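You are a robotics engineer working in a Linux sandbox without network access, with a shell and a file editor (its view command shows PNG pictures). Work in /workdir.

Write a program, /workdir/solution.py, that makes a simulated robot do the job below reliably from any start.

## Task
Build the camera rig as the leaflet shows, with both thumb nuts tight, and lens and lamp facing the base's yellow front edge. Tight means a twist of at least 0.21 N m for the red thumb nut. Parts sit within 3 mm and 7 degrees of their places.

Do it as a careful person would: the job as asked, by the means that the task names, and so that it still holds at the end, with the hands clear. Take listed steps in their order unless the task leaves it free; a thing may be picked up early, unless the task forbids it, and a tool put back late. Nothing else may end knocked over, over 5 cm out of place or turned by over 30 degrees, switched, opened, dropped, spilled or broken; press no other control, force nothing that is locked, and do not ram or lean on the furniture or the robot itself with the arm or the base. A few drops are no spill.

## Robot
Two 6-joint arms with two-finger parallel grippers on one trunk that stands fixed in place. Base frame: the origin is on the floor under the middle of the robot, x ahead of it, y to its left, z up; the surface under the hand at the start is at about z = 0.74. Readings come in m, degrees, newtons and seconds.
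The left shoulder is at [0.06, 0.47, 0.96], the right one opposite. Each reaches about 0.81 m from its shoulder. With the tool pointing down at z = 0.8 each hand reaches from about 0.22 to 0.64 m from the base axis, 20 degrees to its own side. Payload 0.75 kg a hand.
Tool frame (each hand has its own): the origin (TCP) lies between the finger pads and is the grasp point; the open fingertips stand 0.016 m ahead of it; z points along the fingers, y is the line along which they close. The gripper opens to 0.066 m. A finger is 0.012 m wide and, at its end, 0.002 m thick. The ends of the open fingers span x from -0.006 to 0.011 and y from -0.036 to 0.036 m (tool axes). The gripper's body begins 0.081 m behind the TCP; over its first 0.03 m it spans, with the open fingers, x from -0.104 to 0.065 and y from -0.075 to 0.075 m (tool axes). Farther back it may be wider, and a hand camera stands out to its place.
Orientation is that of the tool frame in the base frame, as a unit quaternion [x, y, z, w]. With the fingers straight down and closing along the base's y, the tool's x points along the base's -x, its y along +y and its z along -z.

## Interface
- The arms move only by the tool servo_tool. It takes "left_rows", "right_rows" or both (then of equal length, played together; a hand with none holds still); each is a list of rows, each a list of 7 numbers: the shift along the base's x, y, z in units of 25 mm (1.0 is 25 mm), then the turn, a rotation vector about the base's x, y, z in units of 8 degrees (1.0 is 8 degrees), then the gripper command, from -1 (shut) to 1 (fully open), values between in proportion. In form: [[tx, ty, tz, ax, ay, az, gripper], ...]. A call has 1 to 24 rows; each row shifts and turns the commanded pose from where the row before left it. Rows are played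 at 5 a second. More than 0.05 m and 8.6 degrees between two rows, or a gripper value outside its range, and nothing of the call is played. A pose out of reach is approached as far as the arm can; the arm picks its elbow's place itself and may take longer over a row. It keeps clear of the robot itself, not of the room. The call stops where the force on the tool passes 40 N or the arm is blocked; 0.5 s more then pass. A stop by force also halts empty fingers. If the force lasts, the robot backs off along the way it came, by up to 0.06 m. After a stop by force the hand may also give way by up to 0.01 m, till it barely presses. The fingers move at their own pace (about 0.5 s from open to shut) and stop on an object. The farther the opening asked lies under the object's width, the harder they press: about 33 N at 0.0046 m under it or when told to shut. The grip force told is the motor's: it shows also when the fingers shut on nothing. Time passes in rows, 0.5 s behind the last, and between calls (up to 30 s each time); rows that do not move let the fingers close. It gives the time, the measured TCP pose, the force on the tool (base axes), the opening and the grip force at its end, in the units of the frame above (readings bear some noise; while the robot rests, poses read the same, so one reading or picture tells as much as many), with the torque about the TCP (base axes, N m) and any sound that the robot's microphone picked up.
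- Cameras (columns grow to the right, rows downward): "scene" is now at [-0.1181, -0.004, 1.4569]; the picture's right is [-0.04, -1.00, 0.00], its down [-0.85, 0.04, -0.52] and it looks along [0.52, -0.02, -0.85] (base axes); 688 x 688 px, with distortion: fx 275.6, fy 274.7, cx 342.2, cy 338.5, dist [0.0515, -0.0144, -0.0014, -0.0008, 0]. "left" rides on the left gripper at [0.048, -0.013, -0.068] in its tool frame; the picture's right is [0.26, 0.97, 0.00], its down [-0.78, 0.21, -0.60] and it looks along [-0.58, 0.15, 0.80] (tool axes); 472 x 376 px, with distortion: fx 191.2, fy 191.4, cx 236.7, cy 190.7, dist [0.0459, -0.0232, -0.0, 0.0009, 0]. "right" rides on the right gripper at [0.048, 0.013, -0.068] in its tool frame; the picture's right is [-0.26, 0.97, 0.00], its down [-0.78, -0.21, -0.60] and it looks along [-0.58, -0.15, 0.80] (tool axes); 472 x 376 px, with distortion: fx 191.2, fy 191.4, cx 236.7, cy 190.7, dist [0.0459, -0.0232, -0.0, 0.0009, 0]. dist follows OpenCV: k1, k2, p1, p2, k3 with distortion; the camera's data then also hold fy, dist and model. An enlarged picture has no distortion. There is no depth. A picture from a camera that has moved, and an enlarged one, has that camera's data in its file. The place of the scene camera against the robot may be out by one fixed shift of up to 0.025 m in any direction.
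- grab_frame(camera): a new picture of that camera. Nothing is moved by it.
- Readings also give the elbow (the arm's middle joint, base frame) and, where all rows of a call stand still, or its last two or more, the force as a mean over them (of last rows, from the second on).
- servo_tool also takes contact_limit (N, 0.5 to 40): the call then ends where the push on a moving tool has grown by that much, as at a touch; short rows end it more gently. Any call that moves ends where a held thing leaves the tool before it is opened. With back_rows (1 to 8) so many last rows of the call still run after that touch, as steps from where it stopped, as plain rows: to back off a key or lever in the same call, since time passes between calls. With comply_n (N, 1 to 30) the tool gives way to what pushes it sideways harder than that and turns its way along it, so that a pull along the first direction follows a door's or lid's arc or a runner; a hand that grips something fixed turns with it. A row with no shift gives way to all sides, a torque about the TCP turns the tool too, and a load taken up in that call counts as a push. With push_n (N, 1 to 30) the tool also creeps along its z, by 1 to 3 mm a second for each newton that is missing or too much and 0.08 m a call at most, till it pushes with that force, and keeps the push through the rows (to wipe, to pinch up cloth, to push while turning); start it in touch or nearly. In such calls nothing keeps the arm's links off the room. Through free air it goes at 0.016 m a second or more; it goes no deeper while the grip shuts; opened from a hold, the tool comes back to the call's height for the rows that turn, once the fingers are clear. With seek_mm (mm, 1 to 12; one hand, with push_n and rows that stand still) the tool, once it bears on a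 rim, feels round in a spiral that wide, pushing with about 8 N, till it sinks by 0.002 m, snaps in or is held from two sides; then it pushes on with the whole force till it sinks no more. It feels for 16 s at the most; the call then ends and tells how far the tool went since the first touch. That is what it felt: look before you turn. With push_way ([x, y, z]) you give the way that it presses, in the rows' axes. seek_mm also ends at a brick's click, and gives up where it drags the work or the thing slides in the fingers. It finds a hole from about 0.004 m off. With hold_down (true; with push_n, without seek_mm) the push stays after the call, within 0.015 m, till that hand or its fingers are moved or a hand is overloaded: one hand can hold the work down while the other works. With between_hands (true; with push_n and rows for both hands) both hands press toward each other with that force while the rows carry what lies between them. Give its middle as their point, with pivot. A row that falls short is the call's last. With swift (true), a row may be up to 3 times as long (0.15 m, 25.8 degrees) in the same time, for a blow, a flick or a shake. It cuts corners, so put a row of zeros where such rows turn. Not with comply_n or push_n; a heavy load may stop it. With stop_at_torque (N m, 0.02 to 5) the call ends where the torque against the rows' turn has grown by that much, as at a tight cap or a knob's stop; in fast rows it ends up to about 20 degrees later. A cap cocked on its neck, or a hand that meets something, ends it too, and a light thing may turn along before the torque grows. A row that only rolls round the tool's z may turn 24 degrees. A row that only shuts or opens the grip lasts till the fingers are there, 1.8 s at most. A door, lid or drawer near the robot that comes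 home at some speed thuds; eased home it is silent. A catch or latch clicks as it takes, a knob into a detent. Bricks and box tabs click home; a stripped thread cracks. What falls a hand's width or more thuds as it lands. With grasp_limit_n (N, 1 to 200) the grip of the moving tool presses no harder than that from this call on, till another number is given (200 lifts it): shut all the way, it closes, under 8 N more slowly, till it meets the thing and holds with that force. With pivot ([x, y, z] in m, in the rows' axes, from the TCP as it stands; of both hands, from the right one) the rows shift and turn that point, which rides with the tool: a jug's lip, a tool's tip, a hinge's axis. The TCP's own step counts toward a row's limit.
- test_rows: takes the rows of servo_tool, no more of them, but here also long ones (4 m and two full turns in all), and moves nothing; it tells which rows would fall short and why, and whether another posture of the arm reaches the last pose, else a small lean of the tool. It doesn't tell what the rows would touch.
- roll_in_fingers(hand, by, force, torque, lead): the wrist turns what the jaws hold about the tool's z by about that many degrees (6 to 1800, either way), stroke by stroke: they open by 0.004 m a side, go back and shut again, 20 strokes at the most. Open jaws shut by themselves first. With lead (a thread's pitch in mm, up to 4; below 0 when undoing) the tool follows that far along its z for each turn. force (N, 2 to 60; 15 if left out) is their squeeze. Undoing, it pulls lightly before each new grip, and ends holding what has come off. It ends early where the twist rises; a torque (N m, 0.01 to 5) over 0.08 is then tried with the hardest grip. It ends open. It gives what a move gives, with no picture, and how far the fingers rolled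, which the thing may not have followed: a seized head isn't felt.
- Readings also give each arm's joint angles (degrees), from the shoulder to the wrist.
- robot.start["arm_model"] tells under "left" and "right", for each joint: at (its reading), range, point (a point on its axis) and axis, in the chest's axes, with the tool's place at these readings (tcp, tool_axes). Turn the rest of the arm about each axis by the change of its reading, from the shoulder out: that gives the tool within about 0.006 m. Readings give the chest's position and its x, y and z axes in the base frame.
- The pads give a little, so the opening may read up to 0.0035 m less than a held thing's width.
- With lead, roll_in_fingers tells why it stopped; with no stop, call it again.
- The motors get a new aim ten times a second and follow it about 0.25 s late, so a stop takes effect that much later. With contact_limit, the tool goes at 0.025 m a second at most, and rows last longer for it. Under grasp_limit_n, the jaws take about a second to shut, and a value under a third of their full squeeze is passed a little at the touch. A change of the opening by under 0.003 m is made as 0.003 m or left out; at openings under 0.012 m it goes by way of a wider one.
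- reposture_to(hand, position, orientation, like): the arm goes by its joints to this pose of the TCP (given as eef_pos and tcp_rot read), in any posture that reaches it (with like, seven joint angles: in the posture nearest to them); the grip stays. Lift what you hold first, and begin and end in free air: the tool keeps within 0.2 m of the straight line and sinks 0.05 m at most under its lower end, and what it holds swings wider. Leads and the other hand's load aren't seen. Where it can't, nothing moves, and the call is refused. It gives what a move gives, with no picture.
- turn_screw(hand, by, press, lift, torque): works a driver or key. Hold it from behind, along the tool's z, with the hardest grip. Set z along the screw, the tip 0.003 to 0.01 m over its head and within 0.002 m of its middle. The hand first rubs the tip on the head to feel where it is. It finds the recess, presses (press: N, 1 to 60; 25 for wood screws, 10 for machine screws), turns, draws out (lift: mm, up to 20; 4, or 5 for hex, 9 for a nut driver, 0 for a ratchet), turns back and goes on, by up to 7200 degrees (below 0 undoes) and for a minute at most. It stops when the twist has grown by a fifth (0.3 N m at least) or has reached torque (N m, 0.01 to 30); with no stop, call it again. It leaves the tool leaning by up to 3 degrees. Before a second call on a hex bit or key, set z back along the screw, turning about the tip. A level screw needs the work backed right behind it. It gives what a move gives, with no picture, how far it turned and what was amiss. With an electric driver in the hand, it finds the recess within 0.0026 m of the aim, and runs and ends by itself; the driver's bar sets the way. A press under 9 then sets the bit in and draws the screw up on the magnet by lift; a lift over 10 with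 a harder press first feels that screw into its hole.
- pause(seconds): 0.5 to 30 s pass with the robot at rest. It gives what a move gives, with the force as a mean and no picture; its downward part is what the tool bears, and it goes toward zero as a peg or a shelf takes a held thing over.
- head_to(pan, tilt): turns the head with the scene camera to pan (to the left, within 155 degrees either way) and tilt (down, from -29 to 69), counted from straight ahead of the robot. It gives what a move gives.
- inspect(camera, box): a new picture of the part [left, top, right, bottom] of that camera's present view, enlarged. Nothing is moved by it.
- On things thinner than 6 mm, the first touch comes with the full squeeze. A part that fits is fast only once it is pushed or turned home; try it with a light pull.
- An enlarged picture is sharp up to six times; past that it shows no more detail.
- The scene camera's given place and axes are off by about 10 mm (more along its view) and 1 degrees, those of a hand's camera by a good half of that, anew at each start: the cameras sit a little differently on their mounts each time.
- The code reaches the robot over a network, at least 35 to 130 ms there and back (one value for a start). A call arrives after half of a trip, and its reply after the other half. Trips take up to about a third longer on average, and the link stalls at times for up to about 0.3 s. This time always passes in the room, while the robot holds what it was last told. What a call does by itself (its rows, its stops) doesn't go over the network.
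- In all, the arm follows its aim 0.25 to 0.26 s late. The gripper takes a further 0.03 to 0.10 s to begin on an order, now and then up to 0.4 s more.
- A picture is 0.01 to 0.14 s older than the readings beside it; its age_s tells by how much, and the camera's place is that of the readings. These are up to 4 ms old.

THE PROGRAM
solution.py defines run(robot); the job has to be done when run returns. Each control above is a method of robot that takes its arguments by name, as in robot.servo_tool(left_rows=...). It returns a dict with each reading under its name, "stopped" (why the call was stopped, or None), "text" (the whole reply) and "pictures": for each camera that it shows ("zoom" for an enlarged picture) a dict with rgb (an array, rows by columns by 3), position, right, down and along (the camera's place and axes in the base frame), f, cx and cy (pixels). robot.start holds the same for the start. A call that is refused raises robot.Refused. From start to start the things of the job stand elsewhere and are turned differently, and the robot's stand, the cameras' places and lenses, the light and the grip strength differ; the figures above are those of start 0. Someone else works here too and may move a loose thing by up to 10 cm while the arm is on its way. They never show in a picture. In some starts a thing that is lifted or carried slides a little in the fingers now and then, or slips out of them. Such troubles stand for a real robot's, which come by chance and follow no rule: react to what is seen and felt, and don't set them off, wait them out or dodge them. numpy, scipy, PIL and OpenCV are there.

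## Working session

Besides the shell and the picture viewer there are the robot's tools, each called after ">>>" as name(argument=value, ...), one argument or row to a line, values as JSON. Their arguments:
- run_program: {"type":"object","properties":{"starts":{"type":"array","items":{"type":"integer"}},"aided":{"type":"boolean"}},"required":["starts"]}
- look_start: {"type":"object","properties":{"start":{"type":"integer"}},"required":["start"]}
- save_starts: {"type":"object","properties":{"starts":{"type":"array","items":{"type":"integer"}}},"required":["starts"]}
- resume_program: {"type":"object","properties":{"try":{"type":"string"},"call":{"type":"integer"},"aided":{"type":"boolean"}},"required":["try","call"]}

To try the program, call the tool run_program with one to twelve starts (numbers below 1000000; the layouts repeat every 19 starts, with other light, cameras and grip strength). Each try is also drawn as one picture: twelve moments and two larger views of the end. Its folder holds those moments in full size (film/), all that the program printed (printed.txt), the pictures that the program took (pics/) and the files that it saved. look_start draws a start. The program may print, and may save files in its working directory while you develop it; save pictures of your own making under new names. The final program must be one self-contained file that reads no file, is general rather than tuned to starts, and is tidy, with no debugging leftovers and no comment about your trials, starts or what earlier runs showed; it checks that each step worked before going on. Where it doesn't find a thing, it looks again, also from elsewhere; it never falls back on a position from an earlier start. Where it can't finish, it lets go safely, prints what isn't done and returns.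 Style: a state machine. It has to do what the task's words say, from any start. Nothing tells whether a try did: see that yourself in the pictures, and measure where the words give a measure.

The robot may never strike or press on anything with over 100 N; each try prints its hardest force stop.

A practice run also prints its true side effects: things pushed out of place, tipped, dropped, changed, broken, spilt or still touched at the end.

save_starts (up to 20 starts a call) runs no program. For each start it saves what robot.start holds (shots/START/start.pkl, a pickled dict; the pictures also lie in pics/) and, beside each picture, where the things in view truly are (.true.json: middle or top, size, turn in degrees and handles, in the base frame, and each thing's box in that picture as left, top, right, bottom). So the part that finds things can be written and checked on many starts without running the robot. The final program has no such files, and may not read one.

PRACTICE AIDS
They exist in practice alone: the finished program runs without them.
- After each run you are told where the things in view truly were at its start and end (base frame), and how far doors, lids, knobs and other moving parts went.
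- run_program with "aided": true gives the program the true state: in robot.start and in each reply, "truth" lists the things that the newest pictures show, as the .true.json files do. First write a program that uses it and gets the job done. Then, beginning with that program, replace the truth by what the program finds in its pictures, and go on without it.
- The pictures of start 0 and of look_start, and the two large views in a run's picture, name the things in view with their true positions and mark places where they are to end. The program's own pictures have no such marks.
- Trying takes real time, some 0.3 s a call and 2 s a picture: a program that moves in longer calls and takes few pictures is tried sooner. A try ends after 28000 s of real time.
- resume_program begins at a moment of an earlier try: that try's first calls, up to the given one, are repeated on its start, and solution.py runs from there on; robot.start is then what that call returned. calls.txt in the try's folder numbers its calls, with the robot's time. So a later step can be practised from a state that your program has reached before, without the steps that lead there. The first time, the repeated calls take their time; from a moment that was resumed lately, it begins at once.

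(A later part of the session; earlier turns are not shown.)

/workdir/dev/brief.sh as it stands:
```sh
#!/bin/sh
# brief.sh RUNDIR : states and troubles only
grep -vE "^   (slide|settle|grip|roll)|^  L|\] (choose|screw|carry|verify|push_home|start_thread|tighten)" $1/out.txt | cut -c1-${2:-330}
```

>>> run_program(
  starts=[78,79,80,81,82,83,84,85],
  aided=true,
)

```text
start 78: the program ran to its end; ended at 1176 s after 847 calls; force stops 0; side effects: none; picture: runs/028_start78/film.png
truly, at the start (base frame, m): camera rig base middle [0.522, -0.005, 0.755], turned -93.0 degrees; square post middle [0.584, 0.264, 0.798], turned -92.0 degrees; square post middle [0.581, 0.194, 0.798], turned -92.0 degrees; blue cross bar middle [0.496, 0.342, 0.767], turned -2.0 degrees; camera cradle middle [0.605, -0.17, 0.754], turned 153.0 degrees; small camera middle [0.505, -0.242, 0.783], turned -87.0 degrees; small video lamp middle [0.504, 0.266, 0.783], turned -92.0 degrees; amber lamp filter middle [0.502, 0.201, 0.775], turned -92.0 degrees; stick microphone middle [0.434, -0.461, 0.751], turned 163.0 degrees; yellow windscreen middle [0.474, -0.357, 0.78], turned -107.0 degrees; green battery pack middle [0.41, -0.274, 0.772], turned -119.0 degrees; red thumb nut middle [0.419, 0.269, 0.767], turned -92.0 degrees; red thumb nut middle [0.417, 0.201, 0.767], turned -92.0 degrees; first gear tray middle [0.494, 0.267, 0.75], turned -92.0 degrees; second gear tray middle [0.487, -0.298, 0.75], turned -107.0 degrees
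truly, at the end (base frame, m): camera rig base middle [0.339, 0.006, 0.755], turned -93.0 degrees; square post middle [0.372, 0.066, 0.804], turned -95.0 degrees; square post middle [0.366, -0.058, 0.804], turned 174.0 degrees; blue cross bar middle [0.369, 0.005, 0.842], turned 88.0 degrees; camera cradle middle [0.369, 0.005, 0.856], turned 88.0 degrees; small camera middle [0.365, 0.005, 0.889], turned -92.0 degrees; small video lamp middle [0.373, 0.119, 0.872], turned -92.0 degrees; amber lamp filter middle [0.366, 0.119, 0.892], turned -92.0 degrees; stick microphone middle [0.365, -0.108, 0.876], turned -45.0 degrees; yellow windscreen middle [0.365, -0.109, 0.909], turned 62.0 degrees; green battery pack middle [0.308, 0.008, 0.773], turned 87.0 degrees; red thumb nut middle [0.372, 0.066, 0.856], turned 108.0 degrees; red thumb nut middle [0.366, -0.058, 0.856], turned -109.0 degrees

start 79: the program ran to its end; ended at 1142 s after 796 calls; force stops 0; side effects: none; picture: runs/028_start79/film.png
truly, at the start (base frame, m): camera rig base middle [0.532, 0.03, 0.755], turned -162.0 degrees; square post middle [0.626, 0.329, 0.798], turned -81.0 degrees; square post middle [0.637, 0.26, 0.798], turned -81.0 degrees; blue cross bar middle [0.525, 0.389, 0.767], turned 9.0 degrees; camera cradle middle [0.697, -0.189, 0.758], turned -125.0 degrees; small camera middle [0.513, -0.183, 0.783], turned -62.0 degrees; small video lamp middle [0.547, 0.317, 0.783], turned -81.0 degrees; amber lamp filter middle [0.557, 0.252, 0.775], turned -81.0 degrees; stick microphone middle [0.536, -0.406, 0.751], turned 6.0 degrees; yellow windscreen middle [0.534, -0.299, 0.78], turned -82.0 degrees; green battery pack middle [0.442, -0.253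, 0.772], turned -94.0 degrees; red thumb nut middle [0.463, 0.304, 0.767], turned -81.0 degrees; red thumb nut middle [0.473, 0.236, 0.767], turned -81.0 degrees; first gear tray middle [0.537, 0.315, 0.75], turned -81.0 degrees; second gear tray middle [0.521, -0.241, 0.75], turned -81.0 degrees
truly, at the end (base frame, m): camera rig base middle [0.33, 0.077, 0.755], turned -110.0 degrees; square post middle [0.379, 0.126, 0.804], turned -111.0 degrees; square post middle [0.338, 0.009, 0.804], turned -112.0 degrees; blue cross bar middle [0.359, 0.067, 0.842], turned -108.0 degrees; camera cradle middle [0.359, 0.068, 0.856], turned -109.0 degrees; small camera middle [0.355, 0.069, 0.889], turned -109.0 degrees; small video lamp middle [0.395, 0.176, 0.872], turned -108.0 degrees; amber lamp filter middle [0.389, 0.178, 0.892], turned 72.0 degrees; stick microphone middle [0.323, -0.04, 0.876], turned 150.0 degrees; yellow windscreen middle [0.322, -0.04, 0.909], turned 124.0 degrees; green battery pack middle [0.299, 0.088, 0.773], turned -110.0 degrees; red thumb nut middle [0.338, 0.009, 0.856], turned -25.0 degrees; red thumb nut middle [0.379, 0.126, 0.856], turned -20.0 degrees

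start 80: the program ran to its end; ended at 1066 s after 727 calls; force stops 0; side effects: none; picture: runs/028_start80/film.png
truly, at the start (base frame, m): camera rig base middle [0.495, 0.026, 0.755], turned -174.0 degrees; square post middle [0.575, 0.284, 0.798], turned -104.0 degrees; square post middle [0.558, 0.216, 0.798], turned -104.0 degrees; blue cross bar middle [0.506, 0.378, 0.767], turned -14.0 degrees; camera cradle middle [0.484, -0.457, 0.754], turned -1.0 degrees; small camera middle [0.473, -0.244, 0.783], turned -69.0 degrees; small video lamp middle [0.498, 0.303, 0.783], turned -104.0 degrees; amber lamp filter middle [0.482, 0.24, 0.775], turned -104.0 degrees; stick microphone middle [0.565, -0.37, 0.787], turned -89.0 degrees; yellow windscreen middle [0.48, -0.362, 0.78], turned -89.0 degrees; green battery pack middle [0.394, -0.304, 0.772], turned -101.0 degrees; red thumb nut middle [0.415, 0.323, 0.767], turned -104.0 degrees; red thumb nut middle [0.399, 0.257, 0.767], turned -104.0 degrees; second gear tray middle [0.474, -0.302, 0.75], turned -89.0 degrees; first gear tray middle [0.488, 0.305, 0.75], turned -104.0 degrees; camera rig leaflet middle [0.758, -0.076, 0.873], turned -83.0 degrees
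truly, at the end (base frame, m): camera rig base middle [0.376, 0.085, 0.755], turned -142.0 degrees; square post middle [0.443, 0.1, 0.804], turned 36.0 degrees; square post middle [0.345, 0.023, 0.804], turned -145.0 degrees; blue cross bar middle [0.393, 0.061, 0.842], turned 38.0 degrees; camera cradle middle [0.394, 0.061, 0.856], turned -142.0 degrees; small camera middle [0.391, 0.064, 0.889], turned -142.0 degrees; small video lamp middle [0.483, 0.131, 0.872], turned -141.0 degrees; amber lamp filter middle [0.479, 0.136, 0.892], turned 39.0 degrees; stick microphone middle [0.304, -0.01, 0.876], turned 53.0 degrees; yellow windscreen middle [0.305, -0.01, 0.909], turned -116.0 degrees; green battery pack middle [0.357, 0.111, 0.773], turned 38.0 degrees; red thumb nut middle [0.345, 0.023, 0.856], turned -31.0 degrees; red thumb nut middle [0.443, 0.1, 0.856], turned 159.0 degrees

start 81: the program ran to its end; ended at 1050 s after 789 calls; force stops 0; side effects: none; picture: runs/028_start81/film.png
truly, at the start (base frame, m): camera rig base middle [0.433, -0.091, 0.755], turned -3.0 degrees; square post middle [0.483, 0.246, 0.798], turned -96.0 degrees; square post middle [0.476, 0.176, 0.798], turned -96.0 degrees; blue cross bar middle [0.402, 0.33, 0.767], turned -6.0 degrees; camera cradle middle [0.496, -0.264, 0.767], turned -70.0 degrees; small camera middle [0.414, -0.3, 0.783], turned -50.0 degrees; small video lamp middle [0.404, 0.255, 0.783], turned -96.0 degrees; amber lamp filter middle [0.397, 0.19, 0.775], turned -96.0 degrees; stick microphone middle [0.542, -0.391, 0.787], turned -70.0 degrees; yellow windscreen middle [0.458, -0.411, 0.78], turned -70.0 degrees; green battery pack middle [0.358, -0.383, 0.772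], turned -82.0 degrees; red thumb nut middle [0.319, 0.264, 0.767], turned -96.0 degrees; red thumb nut middle [0.312, 0.196, 0.767], turned -96.0 degrees; first gear tray middle [0.394, 0.256, 0.75], turned -96.0 degrees; second gear tray middle [0.433, -0.356, 0.75], turned -70.0 degrees
truly, at the end (base frame, m): camera rig base middle [0.356, -0.061, 0.755], turned -45.0 degrees; square post middle [0.435, 0.064, 0.794], turned -52.0 degrees; square post middle [0.346, 0.188, 0.814], turned -89.0 degrees; blue cross bar middle [0.402, 0.33, 0.767], turned -6.0 degrees; camera cradle middle [0.496, -0.264, 0.767], turned -70.0 degrees; small camera middle [0.414, -0.3, 0.783], turned -50.0 degrees; small video lamp middle [0.404, 0.255, 0.783], turned -96.0 degrees; amber lamp filter middle [0.397, 0.19, 0.775], turned -96.0 degrees; stick microphone middle [0.542, -0.391, 0.787], turned -70.0 degrees; yellow windscreen middle [0.458, -0.411, 0.78], turned -70.0 degrees; green battery pack middle [0.332, -0.083, 0.773], turned 135.0 degrees; red thumb nut middle [0.319, 0.264, 0.767], turned -96.0 degrees; red thumb nut middle [0.312, 0.196, 0.767], turned -96.0 degrees; letter z block middle [0.532, 0.597, 0.753], turned -170.0 degrees; letter p block middle [0.532, 0.533, 0.753], turned -98.0 degrees

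start 82: the program ran to its end; ended at 1116 s after 773 calls; force stops 0; side effects: none; picture: runs/028_start82/film.png
truly, at the start (base frame, m): camera rig base middle [0.451, -0.106, 0.755], turned -107.0 degrees; square post middle [0.532, 0.185, 0.798], turned -90.0 degrees; square post middle [0.532, 0.115, 0.798], turned -90.0 degrees; blue cross bar middle [0.442, 0.26, 0.767], turned 0.0 degrees; camera cradle middle [0.586, -0.343, 0.754], turned -81.0 degrees; small camera middle [0.406, -0.376, 0.783], turned -62.0 degrees; small video lamp middle [0.452, 0.185, 0.783], turned -90.0 degrees; amber lamp filter middle [0.452, 0.12, 0.775], turned -90.0 degrees; stick microphone middle [0.511, -0.491, 0.787], turned -82.0 degrees; yellow windscreen middle [0.425, -0.493, 0.78], turned -82.0 degrees; green battery pack middle [0.333, -0.444, 0.772], turned -94.0 degrees; red thumb nut middle [0.367, 0.185, 0.767], turned -90.0 degrees; red thumb nut middle [0.367, 0.117, 0.767], turned -90.0 degrees; first gear tray middle [0.442, 0.185, 0.75], turned -90.0 degrees; second gear tray middle [0.412, -0.434, 0.75], turned -82.0 degrees
truly, at the end (base frame, m): camera rig base middle [0.301, -0.056, 0.755], turned -90.0 degrees; square post middle [0.33, 0.006, 0.804], turned 180.0 degrees; square post middle [0.33, -0.119, 0.804], turned 177.0 degrees; blue cross bar middle [0.331, -0.056, 0.842], turned -90.0 degrees; camera cradle middle [0.331, -0.056, 0.856], turned 90.0 degrees; small camera middle [0.327, -0.056, 0.889], turned -90.0 degrees; small video lamp middle [0.331, 0.058, 0.872], turned -90.0 degrees; amber lamp filter middle [0.325, 0.059, 0.892], turned 90.0 degrees; stick microphone middle [0.331, -0.17, 0.876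], turned -90.0 degrees; yellow windscreen middle [0.331, -0.169, 0.909], turned 35.0 degrees; green battery pack middle [0.269, -0.055, 0.773], turned -90.0 degrees; red thumb nut middle [0.33, 0.006, 0.856], turned -34.0 degrees; red thumb nut middle [0.33, -0.119, 0.856], turned -110.0 degrees; second gear tray middle [0.412, -0.434, 0.75], turned -83.0 degrees; letter z block middle [0.532, 0.497, 0.753], turned -170.0 degrees

start 83: the program ran to its end; ended at 1158 s after 848 calls; force stops 0; side effects: none; picture: runs/028_start83/film.png
truly, at the start (base frame, m): camera rig base middle [0.522, -0.04, 0.755], turned -98.0 degrees; square post middle [0.557, 0.253, 0.798], turned -83.0 degrees; square post middle [0.565, 0.184, 0.798], turned -83.0 degrees; blue cross bar middle [0.459, 0.317, 0.767], turned 7.0 degrees; camera cradle middle [0.353, -0.211, 0.754], turned -5.0 degrees; small camera middle [0.453, -0.32, 0.783], turned -75.0 degrees; small video lamp middle [0.478, 0.243, 0.783], turned -83.0 degrees; amber lamp filter middle [0.485, 0.179, 0.775], turned -83.0 degrees; stick microphone middle [0.531, -0.456, 0.787], turned -95.0 degrees; yellow windscreen middle [0.447, -0.438, 0.78], turned -95.0 degrees; green battery pack middle [0.367, -0.371, 0.772], turned -107.0 degrees; red thumb nut middle [0.393, 0.233, 0.767], turned -83.0 degrees; red thumb nut middle [0.401, 0.166, 0.767], turned -83.0 degrees; first gear tray middle [0.468, 0.242, 0.75], turned -83.0 degrees
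truly, at the end (base frame, m): camera rig base middle [0.325, 0.003, 0.755], turned -103.0 degrees; square post middle [0.368, 0.057, 0.804], turned -15.0 degrees; square post middle [0.34, -0.064, 0.804], turned 165.0 degrees; blue cross bar middle [0.354, -0.003, 0.842], turned 77.0 degrees; camera cradle middle [0.354, -0.003, 0.856], turned 77.0 degrees; small camera middle [0.351, -0.002, 0.889], turned -103.0 degrees; small video lamp middle [0.38, 0.108, 0.872], turned -103.0 degrees; amber lamp filter middle [0.374, 0.11, 0.892], turned 77.0 degrees; stick microphone middle [0.328, -0.114, 0.876], turned 111.0 degrees; yellow windscreen middle [0.328, -0.113, 0.909], turned 43.0 degrees; green battery pack middle [0.293, 0.012, 0.773], turned -104.0 degrees; red thumb nut middle [0.34, -0.064, 0.856], turned 38.0 degrees; red thumb nut middle [0.368, 0.057, 0.856], turned 105.0 degrees

start 84: the program ran to its end; ended at 1148 s after 755 calls; force stops 0; side effects: none; picture: runs/028_start84/film.png
truly, at the start (base frame, m): camera rig base middle [0.458, 0.006, 0.755], turned -72.0 degrees; square post middle [0.538, 0.321, 0.798], turned -85.0 degrees; square post middle [0.545, 0.252, 0.798], turned -85.0 degrees; blue cross bar middle [0.441, 0.387, 0.767], turned 5.0 degrees; camera cradle middle [0.306, -0.14, 0.759], turned -17.0 degrees; small camera middle [0.426, -0.257, 0.783], turned -69.0 degrees; small video lamp middle [0.458, 0.314, 0.783], turned -85.0 degrees; amber lamp filter middle [0.465, 0.249, 0.775], turned -85.0 degrees; stick microphone middle [0.624, -0.434, 0.751], turned -88.0 degrees; yellow windscreen middle [0.431, -0.375, 0.78], turned -89.0 degrees; green battery pack middle [0.346, -0.316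, 0.772], turned -101.0 degrees; red thumb nut middle [0.374, 0.306, 0.767], turned -85.0 degrees; red thumb nut middle [0.38, 0.238, 0.767], turned -85.0 degrees; first gear tray middle [0.448, 0.313, 0.75], turned -85.0 degrees; second gear tray middle [0.426, -0.315, 0.75], turned -89.0 degrees; camera rig leaflet middle [0.715, 0.015, 0.873], turned -91.0 degrees
truly, at the end (base frame, m): camera rig base middle [0.315, 0.051, 0.755], turned -99.0 degrees; square post middle [0.354, 0.108, 0.804], turned 169.0 degrees; square post middle [0.335, -0.015, 0.804], turned -101.0 degrees; blue cross bar middle [0.345, 0.047, 0.842], turned -99.0 degrees; camera cradle middle [0.345, 0.047, 0.856], turned -99.0 degrees; small camera middle [0.341, 0.048, 0.889], turned -99.0 degrees; small video lamp middle [0.362, 0.159, 0.872], turned -99.0 degrees; amber lamp filter middle [0.356, 0.16, 0.892], turned -99.0 degrees; stick microphone middle [0.328, -0.065, 0.876], turned -34.0 degrees; yellow windscreen middle [0.328, -0.065, 0.909], turned 74.0 degrees; green battery pack middle [0.284, 0.057, 0.773], turned -99.0 degrees; red thumb nut middle [0.335, -0.015, 0.856], turned -27.0 degrees; red thumb nut middle [0.354, 0.108, 0.856], turned 62.0 degrees; letter z block middle [0.532, 0.597, 0.753], turned -170.0 degrees; letter p block middle [0.532, 0.533, 0.753], turned -98.0 degrees

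start 85: the program ran to its end; ended at 1104 s after 749 calls; force stops 0; side effects: none; picture: runs/028_start85/film.png
truly, at the start (base frame, m): camera rig base middle [0.43, -0.018, 0.755], turned -118.0 degrees; square post middle [0.501, 0.268, 0.798], turned -95.0 degrees; square post middle [0.495, 0.198, 0.798], turned -95.0 degrees; blue cross bar middle [0.419, 0.351, 0.767], turned -5.0 degrees; camera cradle middle [0.56, -0.269, 0.767], turned -100.0 degrees; small camera middle [0.471, -0.26, 0.783], turned -80.0 degrees; small video lamp middle [0.422, 0.275, 0.783], turned -95.0 degrees; amber lamp filter middle [0.416, 0.211, 0.775], turned -95.0 degrees; stick microphone middle [0.536, -0.402, 0.787], turned -100.0 degrees; yellow windscreen middle [0.454, -0.378, 0.78], turned -100.0 degrees; green battery pack middle [0.381, -0.304, 0.772], turned -112.0 degrees; red thumb nut middle [0.337, 0.283, 0.767], turned -95.0 degrees; red thumb nut middle [0.331, 0.216, 0.767], turned -95.0 degrees; first gear tray middle [0.412, 0.276, 0.75], turned -95.0 degrees; second gear tray middle [0.46, -0.318, 0.75], turned -100.0 degrees; camera rig leaflet middle [0.76, 0.007, 0.873], turned -87.0 degrees
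truly, at the end (base frame, m): camera rig base middle [0.353, 0.036, 0.755], turned -109.0 degrees; square post middle [0.401, 0.085, 0.804], turned -110.0 degrees; square post middle [0.362, -0.032, 0.804], turned -110.0 degrees; blue cross bar middle [0.382, 0.027, 0.842], turned -108.0 degrees; camera cradle middle [0.382, 0.026, 0.856], turned -108.0 degrees; small camera middle [0.378, 0.028, 0.889], turned -108.0 degrees; small video lamp middle [0.417, 0.135, 0.872], turned -108.0 degrees; amber lamp filter middle [0.412, 0.137, 0.892], turned 72.0 degrees; stick microphone middle [0.347, -0.083, 0.876], turned 103.0 degrees; yellow windscreen middle [0.347, -0.083, 0.909], turned -30.0 degrees; green battery pack middle [0.324, 0.046, 0.773], turned 71.0 degrees; red thumb nut middle [0.401, 0.085, 0.856], turned -83.0 degrees; red thumb nut middle [0.362, -0.032, 0.856], turned 133.0 degrees; letter z block middle [0.532, 0.597, 0.753], turned -170.0 degrees; letter p block middle [0.532, 0.533, 0.753], turned -98.0 degrees; letter s block middle [0.594, 0.625, 0.753], turned -169.0 degrees
```

```bash
cd /workdir; dev/brief.sh runs/028_start81 220 | head -150
```

```text
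[0 #0] prepare 
[21 #16] locate 
  recapture base rivals 0+24 moved 0.2 (0.4s)
  recapture tray rivals 0+24 moved 3.7 (0.4s)
  recapture tray rivals 1+24 moved 0.5 (0.3s)
 survey S0 post+1 post+6 nut+2 nut+1 windscreen+2 (22s)
[79 #37] drag base right w13 c0.0 0
  recapture base rivals 0+24 moved 1.0 (0.3s)
  recapture tray rivals 0+24 moved 6.8 (0.4s)
  recapture tray rivals 0+24 moved 0.0 (0.4s)
 survey S1 base moved 19 tray moved 7 tray moved 8 battery moved 7 post moved 7 post+1 post moved 7 post+6 bar moved 12 nut+2 nut+1 lamp moved 5 camera moved 9 windscreen+2 (3s)
[118 #64] drag base left w42 c0.0 0
  recapture base rivals 0+36 moved 23.6 (0.5s)
the base lies otherwise than it seemed
[129 #67] recover 
  recapture base rivals 0+24 moved 0.6 (0.3s)
  recapture tray rivals 0+24 moved 1.1 (0.4s)
  recapture tray rivals 0+24 moved 0.0 (0.4s)
 survey S2 base moved 22 post moved 5 post+1 post moved 6 post+6 bar moved 8 nut+2 nut+1 windscreen+2 (3s)
 final 
[142 #78] drag base left w42 c0.0 0
  recapture base rivals 0+36 moved 20.7 (0.5s)
the base lies otherwise than it seemed
[154 #81] recover 
  recapture base rivals 0+24 moved 0.8 (0.4s)
  recapture tray rivals 0+24 moved 0.8 (0.4s)
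  recapture tray rivals 0+24 moved 0.0 (0.4s)
 survey S3 base moved 19 post+1 post+6 nut+2 nut+1 windscreen+2 (3s)
 final 
[169 #92] pick battery right w38 c0.3 2>0
  recapture battery rivals 0+36 moved 1.8 (1.0s)
  recapture battery rivals 0+36 moved 1.0 (0.9s)
[202 #112] insert 
   dip 14.1 went[-0.9 -3.2 -11.8] F[-2 -2 1] off[0.9 -0.7 4.3]
   press 8 moved[0.4 -0.6 -0.4] F[-0 -0 4]
[221 #137] pick post left w20 c0.1 2>0
  recapture post rivals 1+36 moved 8.3 (1.2s)
  recapture post rivals 0+36 moved 0.2 (1.3s)
[252 #159] insert 
  recapture post rivals 0+36 moved 0.4 (1.4s)
   dip 14.6 went[-1.9 2.0 -7.5] F[-3 6 7] off[0.0 -0.8 20.1]
[261 #166] insert 
  recapture post rivals 0+36 moved 0.2 (1.5s)
   dip 14.7 went[-1.0 1.4 -7.0] F[-1 0 9] off[0.0 -0.9 20.7]
[268 #172] insert 
  recapture post rivals 0+36 moved 0.4 (1.5s)
   dip 14.3 went[-1.8 0.6 -7.4] F[-0 0 8] off[-1.0 -1.8 19.9]
[280 #184] insert 
  recapture post rivals 0+36 moved 0.5 (1.4s)
   dip 16.5 went[-1.6 3.8 -8.7] F[-1 1 11] off[1.0 1.2 20.8]
[287 #190] insert 
  recapture post rivals 0+36 moved 0.6 (1.6s)
   dip 14.4 went[-3.3 2.5 -6.3] F[-4 7 10] off[-2.6 -0.2 21.1]
[299 #202] insert 
  recapture post rivals 0+36 moved 0.3 (1.6s)
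   dip 15.8 went[-1.4 0.2 -7.7] F[-4 7 5] off[0.7 -2.1 21.1]
[312 #214] insert 
  recapture post rivals 0+36 moved 0.5 (1.5s)
   dip 15.6 went[-1.8 1.7 -7.5] F[-3 5 5] off[-0.2 -0.1 21.1]
[325 #225] insert 
  recapture post rivals 0+36 moved 0.4 (1.1s)
   dip 14.8 went[0.1 0.0 -7.2] F[-2 4 6] off[0.9 -3.4 20.6]
[331 #231] insert 
  recapture post rivals 0+36 moved 0.3 (1.1s)
   dip 14.8 went[-1.4 2.9 -7.3] F[-5 8 6] off[2.5 0.1 20.6]
[343 #243] insert 
the post does not go in
[343 #243] recover 
  recapture tray rivals 0+24 moved 3.5 (0.6s)
  recapture tray rivals 0+24 moved 0.0 (0.6s)
 survey S4 tray moved 8 tray moved 19 post+6 nut+2 nut+1 windscreen+2 (3s)
[355 #254] insert 
  recapture post rivals 0+36 moved 0.2 (1.5s)
   dip 17.0 went[-2.3 4.1 -11.0] F[-1 3 7] off[-0.7 0.6 19.0]
[361 #259] insert 
  recapture post rivals 0+36 moved 0.2 (1.4s)
   dip 15.6 went[0.8 2.5 -9.3] F[-2 3 4] off[1.9 -0.6 19.3]
[374 #271] insert 
  recapture post rivals 0+36 moved 0.2 (1.3s)
   dip 13.6 went[-1.5 2.9 -7.2] F[-2 4 7] off[-0.2 0.3 19.4]
[383 #280] insert 
  recapture post rivals 0+36 moved 0.5 (1.5s)
   dip 17.2 went[-2.4 2.8 -10.8] F[-2 6 8] off[-0.6 0.6 19.4]
[391 #286] insert 
  recapture post rivals 0+36 moved 0.2 (1.5s)
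   dip 14.3 went[-0.8 4.1 -7.9] F[-3 6 6] off[-0.3 1.3 19.4]
[400 #295] insert 
  recapture post rivals 0+36 moved 0.2 (1.2s)
   dip 11.7 went[-1.2 1.4 -5.5] F[-3 5 7] off[0.9 -1.3 19.2]
[409 #304] insert 
  recapture post rivals 0+36 moved 0.1 (1.3s)
   dip 16.0 went[-0.9 2.0 -9.8] F[-2 6 8] off[0.9 0.5 19.2]
[416 #310] insert 
   dip 12.6 went[0.1 1.0 -5.8] F[-2 6 5] off[0.1 -2.7 19.8]
[423 #317] insert 
  recapture post rivals 0+36 moved 0.4 (1.2s)
   dip 15.7 went[0.1 1.5 -8.8] F[-3 5 5] off[3.0 -0.8 19.9]
[433 #327] insert 
the post does not go in
[433 #327] recover 
 survey S5 tray moved 13 tray moved 15 post+6 nut+2 nut+1 windscreen+2 (1s)
  recapture post rivals 0+36 moved 3.8 (7.4s)
[444 #338] insert 
  recapture post rivals 0+36 moved 0.7 (1.4s)
   dip 16.9 went[-2.6 3.2 -10.3] F[-1 1 9] off[-1.2 -0.2 19.6]
[458 #344] insert 
  recapture post rivals 0+36 moved 0.4 (6.0s)
   dip 12.2 went[-2.0 2.3 -6.3] F[-3 6 6] off[-0.9 0.4 18.9]
[470 #351] insert 
  recapture post rivals 0+36 moved 0.3 (1.4s)
   dip 15.0 went[0.6 3.3 -8.3] F[-2 6 7] off[2.1 -0.5 19.7]
[480 #360] insert 
  recapture post rivals 0+36 moved 0.2 (7.6s)
   dip 13.8 went[-2.0 1.9 -7.3] F[-4 6 4] off[0.3 0.0 19.6]
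[497 #370] insert 
  recapture post rivals 0+36 moved 0.2 (1.6s)
   dip 14.9 went[-2.6 1.9 -8.0] F[-1 4 8] off[-2.2 -0.9 19.9]
[503 #376] insert 
  recapture post rivals 0+36 moved 0.3 (1.6s)
   dip 15.6 went[-1.1 2.0 -8.6] F[-5 7 6] off[0.1 -0.5 20.0]
[516 #388] insert 
  recapture post rivals 0+36 moved 2.9 (8.2s)
  recapture post rivals 0+36 moved 3.4 (1.1s)
   dip 13.9 went[-0.1 2.1 -7.0] F[-0 2 8] off[0.6 1.1 19.9]
[540 #406] insert 
  recapture post rivals 0+36 moved 0.3 (1.3s)
   dip 14.2 went[-2.6 3.0 -7.2] F[-1 4 6] off[-1.8 -0.5 20.0]
[550 #416] insert 
  recapture post rivals 0+36 moved 2.8 (1.5s)
  recapture post rivals 0+36 moved 3.8 (7.5s)
   dip 12.6 went[-1.9 2.3 -5.2] F[-3 6 4] off[1.2 0.5 20.4]
[576 #436] insert 
the post does not go in
[576 #436] recover 
 survey S6 tray moved 13 post+6 nut+2 nut+1 windscreen+2 (0s)
no place to set the post down
[580 #443] recover 
 survey S7 post+6 nut+2 nut+1 windscreen+2 (0s)
  recapture post rivals 0+36 moved 0.4 (5.8s)
[591 #454] insert 
  recapture post rivals 0+36 moved 1.7 (5.6s)
   dip 11.2 went[0.2 0.3 -3.4] F[-2 4 8] off[1.1 -1.6 20.8]
[608 #461] insert 
  recapture post rivals 0+36 moved 151.1 (5.9s)
the post has slid in the fingers
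[611 #466] recover 
 survey S8 post+6 nut+2 nut+1 windscreen+2 (0s)
  recapture post rivals 0+36 moved 0.0 (4.4s)
[635 #479] lay_down 
  recapture post rivals 0+36 moved 0.0 (3.9s)
```

```bash
cd /workdir && for s in 78 79 80 82 83 84 85; do echo "== $s"; grep -E "^(the|no|a) |!!|recover|Not done|END" runs/028_start$s/out.txt | grep -v "torque" | cut -c1-170; done
```

```text
== 78
the battery is not where it should be
[121 #71] recover 
END t=1176 calls=847 cpu=79
== 79
END t=1142 calls=796 cpu=82
== 80
END t=1066 calls=727 cpu=80
== 82
END t=1116 calls=773 cpu=83
== 83
END t=1158 calls=848 cpu=93
== 84
END t=1148 calls=755 cpu=92
== 85
the bar lies otherwise than it seemed
[261 #194] recover 
END t=1104 calls=749 cpu=72
```

```bash
cd /workdir && head -150 runs/028_start81/out.txt | cut -c1-150; ls runs/028_start81/looks | head -30
```

```text
[0 #0] prepare 
   grip 18.5 0N
   grip 18.3 0N
   grip 42.4 0N
[21 #16] locate 
  recapture base rivals 0+24 moved 0.2 (0.4s)
  recapture tray rivals 0+24 moved 3.7 (0.4s)
  recapture tray rivals 1+24 moved 0.5 (0.3s)
 survey S0 post+1 post+6 nut+2 nut+1 windscreen+2 (22s)
  L0 ag0.67 h76.0/3.9
  L1 ag0.65 h8.9/0.6
  L2 ag0.66 h4.3/0.9
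  L3 ag0.75 h50.8/6.4
  L4 ag0.75 h4.9/0.4
  L5 ag0.74 h2.5/0.9
[79 #37] choose 
[79 #37] drag base right w13 c0.0 0
  L6 ag0.79 h2.0/0.1 s0.87 f0.63 d2.0/0.0 E[0 0 0] t0
   slide [0.6 0.3 -0.3]/0.3
  L7 ag0.81 h0.1/0.0 s0.86 f0.72 d0.1/0.0 E[0 0 0] t0
   settle2 [0.7 1.0 0.8]/0.4
   slide [0.6 -0.1 0.3]/0.4
  L8 ag0.81 h0.1/0.1 s0.86 f0.65 d0.1/0.0 E[0 0 0] t0
   settle1 [0.4 -0.4 0.4]/0.4
   grip 13.2 25N
   slide [0.3 0.1 1.7]/0.2
  recapture base rivals 0+24 moved 1.0 (0.3s)
  recapture tray rivals 0+24 moved 6.8 (0.4s)
  recapture tray rivals 0+24 moved 0.0 (0.4s)
 survey S1 base moved 19 tray moved 7 tray moved 8 battery moved 7 post moved 7 post+1 post moved 7 post+6 bar moved 12 nut+2 nut+1 lamp moved 5 camer
[118 #64] choose 
[118 #64] drag base left w42 c0.0 0
  L9 ag0.51 h2.4/1.1 s0.43 f0.16 d3.0/0.7 E[0 0 0] t0
  recapture base rivals 0+36 moved 23.6 (0.5s)
  L10 ag0.71 h1.3/0.4 s0.82 f0.67 d0.3/0.1 E[0 0 0] t0
the base lies otherwise than it seemed
[129 #67] recover 
  recapture base rivals 0+24 moved 0.6 (0.3s)
  recapture tray rivals 0+24 moved 1.1 (0.4s)
  recapture tray rivals 0+24 moved 0.0 (0.4s)
 survey S2 base moved 22 post moved 5 post+1 post moved 6 post+6 bar moved 8 nut+2 nut+1 windscreen+2 (3s)
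 final 
[142 #78] choose 
[142 #78] drag base left w42 c0.0 0
  L11 ag0.24 h0.0/0.0 s0.20 f0.09 d0.0/0.0 E[0 0 0] t0
  recapture base rivals 0+36 moved 20.7 (0.5s)
  L12 ag0.72 h2.8/0.7 s0.72 f0.63 d1.5/0.1 E[0 -0 0] t0
the base lies otherwise than it seemed
[154 #81] recover 
  recapture base rivals 0+24 moved 0.8 (0.4s)
  recapture tray rivals 0+24 moved 0.8 (0.4s)
  recapture tray rivals 0+24 moved 0.0 (0.4s)
 survey S3 base moved 19 post+1 post+6 nut+2 nut+1 windscreen+2 (3s)
 final 
[169 #92] choose 
[169 #92] pick battery right w38 c0.3 2>0
  L13 ag0.74 h6.0/0.8 s0.73 f0.41 d2.9/2.5 E[-11 -4 -0] t0
  recapture battery rivals 0+36 moved 1.8 (1.0s)
  L14 ag0.73 h0.1/0.1 s0.71 f0.37 d0.1/0.5 E[-11 -5 0] t0
   slide [0.1 -0.2 -0.2]/0.5
  L15 ag0.73 h0.2/0.1 s0.70 f0.40 d1.1/1.6 E[-11 -3 -0] t0
  recapture battery rivals 0+36 moved 1.0 (0.9s)
  L16 ag0.73 h0.2/0.0 s0.71 f0.43 d0.4/1.1 E[-11 -3 -0] t0
   settle1 [-0.2 -1.0 -0.1]/0.1
   slide [-0.6 1.0 -0.5]/0.3
  L17 ag0.74 h0.5/0.2 s0.74 f0.62 d0.5/0.4 E[-10 -2 -0] t0
   grip 37.2 25N
   slide [0.9 -1.0 0.1]/0.5
  L18 ag0.74 h0.5/0.1 s0.75 f0.71 d2.2/1.3 E[-10 -5 1] t0
[194 #107] carry 
  L19 ag0.66 h0.9/0.9 s0.63 f0.52 d1.8/0.4 off[2.2 4.1 29.0]/0.9 E[2 -1 1] t1
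[202 #112] insert 
   slide [-1.0 -0.3 -0.2]/0.2
  L20 ag0.67 h1.0/0.2 s0.62 f0.54 d0.1/0.2 off[1.0 5.0 16.8]/1.0 E[1 1 1] t1
   settle3 [-0.1 1.4 2.6]/0.3
   settle3 [-0.1 -0.2 -1.1]/0.8
   dip 14.1 went[-0.9 -3.2 -11.8] F[-2 -2 1] off[0.9 -0.7 4.3]
[212 #123] push_home 
   slide [-1.5 -0.4 -5.3]/0.5 F[-3 -7 7]
  L21 ag0.69 h0.6/0.2 s0.63 f0.59 d0.2/0.2 off[0.3 1.5 1.8]/0.4 E[-0 2 1] t1
   press 8 moved[0.4 -0.6 -0.4] F[-0 -0 4]
  L22 ag0.69 h0.1/0.1 s0.61 f0.59 d0.3/1.0 off[0.0 1.1 1.3]/1.2 E[1 1 1] t0
   grip 52.4 0N
   slide [-0.1 -0.9 -1.9]/0.3
[221 #134] verify 
  L23 ag0.74 h0.6/0.1 s0.64 f0.58 d0.5/2.4 off[-0.1 1.6 1.4]/2.7 E[0 1 1] t0
[221 #137] choose 
[221 #137] pick post left w20 c0.1 2>0
  L24 ag0.55 h0.0/0.0 s0.15 f0.15 d0.0/0.0 E[24 15 0] t0
  recapture post rivals 1+36 moved 8.3 (1.2s)
  L25 ag0.57 h1.6/0.6 s0.73 f0.64 d1.5/0.7 E[16 14 0] t0
   slide [1.5 -0.6 3.7]/0.7
  L26 ag0.74 h0.4/0.3 s0.75 f0.61 d0.8/0.7 E[17 15 1] t0
   settle2 [-0.6 -0.8 -0.9]/0.3
   slide [-0.4 -0.4 -1.2]/0.3
  L27 ag0.71 h0.5/0.2 s0.67 f0.60 d0.3/0.3 E[17 15 0] t0
   settle1 [-0.2 0.1 0.0]/0.3
   grip 19.2 24N
   slide [0.3 -0.4 1.1]/0.2
  L28 ag0.72 h0.3/0.1 s0.71 f0.60 d1.1/0.8 E[17 15 -0] t0
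[247 #155] carry 
  L29 ag0.53 h1.2/0.9 s0.59 f0.38 d0.7/0.6 off[3.0 -2.6 39.3]/1.7 E[17 16 -0] t1
  recapture post rivals 0+36 moved 0.2 (1.3s)
  L30 ag0.54 h0.4/0.1 s0.58 f0.37 d0.5/1.4 off[2.9 -2.1 39.0]/2.1 E[17 16 -1] t1
[252 #159] insert 
   slide [0.9 0.4 -0.9]/0.0
  L31 ag0.52 h0.4/0.0 s0.56 f0.37 d0.3/0.9 off[2.1 -3.3 29.0]/1.5 E[18 16 -1] t2
  recapture post rivals 0+36 moved 0.4 (1.4s)
  L32 ag0.53 h0.4/0.1 s0.56 f0.36 d0.3/0.9 off[2.2 -3.3 29.3]/1.3 E[18 16 -0] t2
   settle2 [-0.2 -0.2 1.4]/0.3
   dip 14.6 went[-1.9 2.0 -7.5] F[-3 6 7] off[0.0 -0.8 20.1]
[261 #166] insert 
   slide [0.3 -0.6 1.6]/0.3 F[0 -1 -3]
   slide [0.4 -1.6 0.6]/0.5
  L33 ag0.53 h0.5/0.1 s0.56 f0.33 d0.4/0.4 off[1.7 -1.9 27.5]/0.8 E[18 16 -0] t2
  recapture post rivals 0+36 moved 0.2 (1.5s)
  L34 ag0.54 h0.5/0.1 s0.56 f0.34 d0.6/0.8 off[1.0 -2.3 27.7]/0.5 E[17 16 0] t2
   dip 14.7 went[-1.0 1.4 -7.0] F[-1 0 9] off[0.0 -0.9 20.7]
[268 #172] insert 
   slide [-2.1 2.2 -2.5]/0.6 F[3 -5 -3]
   slide [-1.0 0.7 -0.6]/0.3
  L35 ag0.53 h0.4/0.1 s0.56 f0.38 d0.2/0.6 off[2.1 -4.5 27.7]/1.2 E[17 15 0] t2
  recapture post rivals 0+36 moved 0.4 (1.5s)
  L36 ag0.54 h0.2/0.1 s0.55 f0.37 d0.5/1.0 off[1.7 -4.6 27.5]/1.0 E[17 15 -0] t2
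   settle3 [-1.0 0.5 1.0]/0.3
   settle3 [0.5 -0.4 -0.7]/0.2
   dip 14.3 went[-1.8 0.6 -7.4] F[-0 0 8] off[-1.0 -1.8 19.9]
[280 #184] insert 
   slide [-0.2 -0.1 0.7]/0.3 F[-0 -2 -2]
   slide [0.6 0.2 -1.0]/0.5
  L37 ag0.53 h0.6/0.3 s0.57 f0.37 d0.6/0.5 off[2.4 -2.6 29.3]/1.6 E[18 16 1] t2
  recapture post rivals 0+36 moved 0.5 (1.4s)
  L38 ag0.54 h0.5/0.1 s0.58 f0.37 d0.3/0.4 off[2.5 -2.6 29.5]/1.7 E[18 16 1] t2
   dip 16.5 went[-1.6 3.8 -8.7] F[-1 1 11] off[1.0 1.2 20.8]
[287 #190] insert 
   slide [0.0 0.3 1.8]/0.3 F[-0 -1 -5]
   slide [-0.4 0.8 -1.1]/0.3
  L39 ag0.55 h0.5/0.1 s0.56 f0.36 d0.2/0.4 off[0.8 -4.0 29.0]/1.0 E[17 15 1] t1
  recapture post rivals 0+36 moved 0.6 (1.6s)
  L40 ag0.55 h0.4/0.1 s0.57 f0.37 d0.4/0.6 off[0.3 -4.4 29.0]/1.0 E[16 15 1] t1
   settle3 [0.2 0.4 1.8]/0.6
   settle3 [-0.2 0.1 -0.2]/0.9
   dip 14.4 went[-3.3 2.5 -6.3] F[-4 7 10] off[-2.6 -0.2 21.1]
[299 #202] insert 
   slide [0.6 -1.8 1.5]/0.2 F[-1 -0 -4]
   slide [2.3 -2.9 3.2]/0.9
  L41 ag0.56 h0.3/0.1 s0.59 f0.38 d0.3/0.1 off[0.0 -1.0 24.7]/0.4 E[17 15 1] t1
  recapture post rivals 0+36 moved 0.3 (1.6s)
  L42 ag0.56 h0.2/0.1 s0.58 f0.37 d0.1/0.2 off[0.0 -1.0 24.6]/0.4 E[17 15 1] t1
   settle3 [-1.1 3.3 -1.4]/0.9
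000.jpg
000.pkl
001.jpg
001.pkl
002.jpg
002.pkl
003.jpg
003.pkl
004.jpg
004.pkl
005.jpg
005.pkl
006.jpg
006.pkl
007.jpg
007.pkl
008.jpg
008.pkl
009.jpg
009.pkl
010.jpg
010.pkl
011.jpg
011.pkl
012.jpg
012.pkl
013.jpg
013.pkl
014.jpg
014.pkl
```

View /workdir/runs/028_start81/looks/S0.jpg

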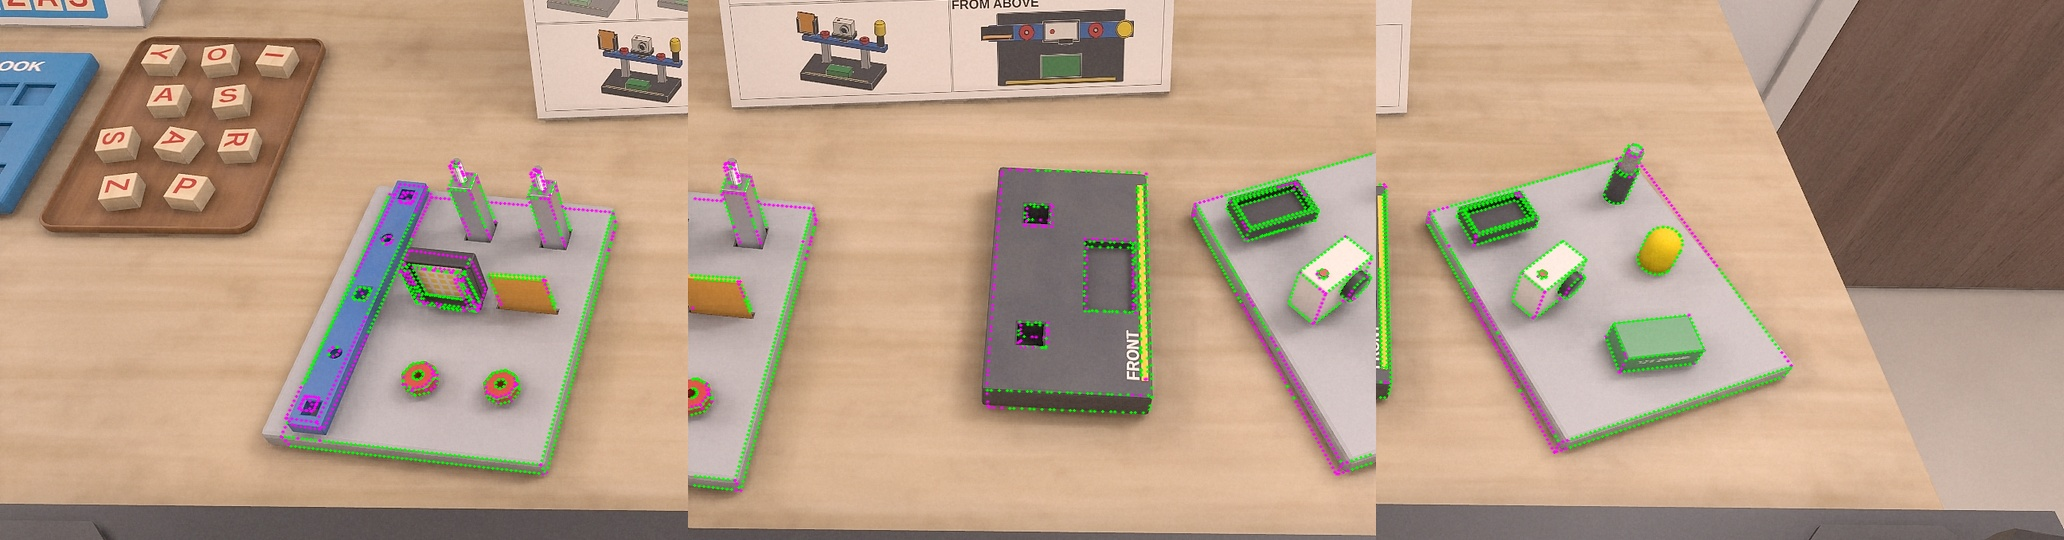

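```bash
cd /workdir/dev && cat t_height.py sets.py t_survey.py && cat ../src/45_cameras.py
```

```text
"""first survey of the large things with the scene camera put off on purpose"""
from sets import *
run0=Search.run; rng=np.random.default_rng(1)
names=sys.argv[1:]
for r,head,V,truth in sets(names):
    h0=head.local.copy(); out=[]
    B=Bench({}); Sight(Cams(head,V),B).survey(with_parts=False); good=head.local.copy(); ref=[p.pose for p in [B.base]+B.trays]; dz=(good[2,3]-h0[2,3])/MM
    ok0=all(p.found for p in B.trays)
    for e in (-65,-40,40,65):
        head.local=shifted(good,good[:3,2]*e*MM+rng.normal(0,5*MM,3)); head.local[:3,:3]=rot_exp(rng.normal(0,0.7*DEG,3))@head.local[:3,:3]
        B=Bench({}); W=[]
        def run(s): w=run0(s); W.append(w); return w
        Search.run=run
        try: Sight(Cams(head,V),B).survey(with_parts=False)
        except Lost: pass
        Search.run=run0
        err=[min(p.kind.apart(inv(head.local)@p.pose,inv(good)@T) for T in ref)/MM if p.found else 999 for p in [B.base]+B.trays]
        out.append('%s w%d e%.0f'%('ok' if max(err)<4 else 'BAD',100*min(W),max(err)))
    print(r[4:],'dz%.0f'%dz,'' if ok0 else 'NO TRAY',' | '.join(out),flush=True)
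"""first-survey picture sets: sets() yields (name, head, [whole]+tiles, truth)"""
from looks import *
import cv2
def first_views(run):
    job,tiles,truth=undump('/workdir/runs/%s/looks/S0.pkl'%run,None); head=tiles[0].camera
    f=sorted(glob.glob('/workdir/runs/%s/pics/*_scene.png'%run))[2]; p=json.load(open(f[:-3]+'json')); p['rgb']=cv2.imread(f)[:,:,::-1].copy()
    return head,[to_view(p,head)]+tiles,truth
def sets(names=None):
    runs=sorted(os.path.basename(r) for r in glob.glob('/workdir/runs/0*') if os.path.exists(r+'/looks/S0.pkl') and os.path.exists(r+'/pics/000_scene.png') and open(r+'/out.txt').read().startswith('[0 #0]') or r.split('/')[-1][:3] in('008','010'))
    for r in runs:
        if names and not any(r.endswith(n) for n in names): continue
        if r[:3] in('008','010'):
            L=pickle.load(open('/workdir/runs/%s/log.pkl'%r,'rb')); head=Body('scene',None,L['views'][0][4]); V=[View(head,v[1],v[2],*v[3]) for v in L['views'][:4]]; truth=L['truth']
        else: head,V,truth=first_views(r)
        n=int(r.split('start')[1])%19; t0=json.load(open('/workdir/shots/%d/pics/000_scene.true.json'%n)); t0=t0['things'] if 'things' in t0 else list(t0.values())[0]
        truth=list(truth)+[t for t in t0 if not any(u['name']==t['name'] and norm(np.subtract(u['centre'],t['centre']))<0.03 for u in truth)]
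        yield r,head,V,truth
class Cams:
    def __init__(s,head,V): s.head=head; s.V=V; s.k=0
    def whole(s,c): s.k=0; return s.V[0]
    def close_up(s,c,p): s.k+=1; return s.V[s.k]
from sets import *
from t_find import report
run0=Search.run
for r,head,V,truth in sets(sys.argv[1:]):
    B=Bench({}); S=Sight(Cams(head,V),B); t0=time.time(); W=[]
    def run(s): w=run0(s); W.append((s.part.name[:3],w,len(s.part.rivals))); return w
    Search.run=run; S.survey(); t1=time.time()
    f=[firmness(S._fit_things(V[1:],[p],4).outlines,p) for p in [B.base]+B.trays]
    print(r[4:],'%.0fs'%(t1-t0),v_(f,2),' '.join('%s%d'%(n,w*100) for n,w,k in W if w<0.42),[p.name for p in B.parts+B.trays if not p.found],report(B,dict(truth=truth)),flush=True)


# ---------------------------------------------------------------- looking

class Cameras:
    """Takes pictures and hands them on as views without distortion."""

    def __init__(self, robot, arms):
        self.robot, self.arms = robot, arms
        self.head, self.head_told = Body("scene"), np.eye(4)
        self.lenses = {name: {k: v for k, v in picture.items() if k != "rgb"} for name, picture in robot.start["pictures"].items()}
        self.maps = {}
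        for name, picture in robot.start["pictures"].items():
            lens = np.array([[picture["f"], 0, picture["cx"]], [0, picture.get("fy", picture["f"]), picture["cy"]], [0, 0, 1]])
            plain = np.array([[picture["f"], 0, picture["cx"]], [0, picture["f"], picture["cy"]], [0, 0, 1]])
            dist = np.array(picture.get("dist", np.zeros(5)), float)
            self.maps[name] = cv2.initUndistortRectifyMap(lens, dist, None, plain, picture["rgb"].shape[1::-1], cv2.CV_32FC2)[0]

    def aim_head(self, pan, tilt):
        """Turns the head, and keeps what has been learnt of how the camera sits on it."""
        self.robot.head_to(pan=pan, tilt=tilt)
        told = camera_pose(self.robot.grab_frame(camera="scene")["pictures"]["scene"])
        self.head.local, self.head_told = told @ inv(self.head_told) @ self.head.local, told

    def whole(self, camera):
        picture = self.robot.grab_frame(camera=camera.name)["pictures"][camera.name]
        rgb = cv2.remap(picture["rgb"], self.maps[camera.name], None, cv2.INTER_CUBIC, borderMode=cv2.BORDER_REPLICATE)
        return self._view(camera, picture, rgb)

    def close_up(self, camera, points):
        """An enlarged view that holds these points as far as the camera does."""
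        lens, bent = self.lenses[camera.name], self.maps[camera.name]
        size = np.array(bent.shape[1::-1])
        local = carry(inv(camera.pose), points)
        pixels = local[:, :2] / np.maximum(local[:, 2:], 0.01) * lens["f"] + [lens["cx"], lens["cy"]]
        x, y = np.clip(pixels, 0, size - 1).astype(int).T
        low, high = bent[y, x].min(axis=0), bent[y, x].max(axis=0)
        half = size / 2 * np.clip(((high - low) / size).max(), 1 / 6, 1)
        middle = np.clip((low + high) / 2, half, size - half)
        box = np.r_[middle - half, middle + half].round().astype(int).tolist()
        picture = self.robot.inspect(camera=camera.name, box=box)["pictures"]["zoom"]
        return self._view(camera, picture, picture["rgb"])

    def _view(self, camera, picture, rgb):
        if camera.name in self.arms:
            arm = self.arms[camera.name]
            arm.read_pose(camera_pose(picture) @ inv(arm.mount), 0.06 * DEG)
        return View(camera, rgb, picture["f"], picture["cx"], picture["cy"])

    def calibrate(self, arm):
        """Finds where the hand's camera sits against the fingers, from their outlines at three openings."""
        backdrop = Body("backdrop", Shape(block((4000, 4000, 10), (0, 0, 250), GREY)), parent=arm.hand)
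        shots, scenes = [], []
        for opening in (0.018, 0.042, WIDEST):
            arm.set_fingers(opening)
            fingers = [Body("finger", FINGERS[s][0], pose((0, s * arm.width / 2, 0)), arm.hand) for s in (-1, 1)]
            roots = [Body("root", FINGERS[s][1], parent=finger) for s, finger in zip((-1, 1), fingers)]
            shots.append((self.whole(arm.camera), fingers, fingers + roots + [backdrop]))
        prior, found = Prior(arm.camera, 5, 0.4, arm.mount), []
        for start in itertools.product((-7 * MM, 0, 7 * MM), repeat=3):
            arm.camera.local = shifted(arm.mount, start)
            fit = Fit(shots, [prior], ((4, 5), (2, 4)), 40)
            found.append((fit.agreement(), arm.camera.local))
        arm.camera.local = max(found, key=lambda f: f[0])[1]
        return Fit(shots, [prior], ((2, 4), (1, 4), (1, 3))).agreement()
```

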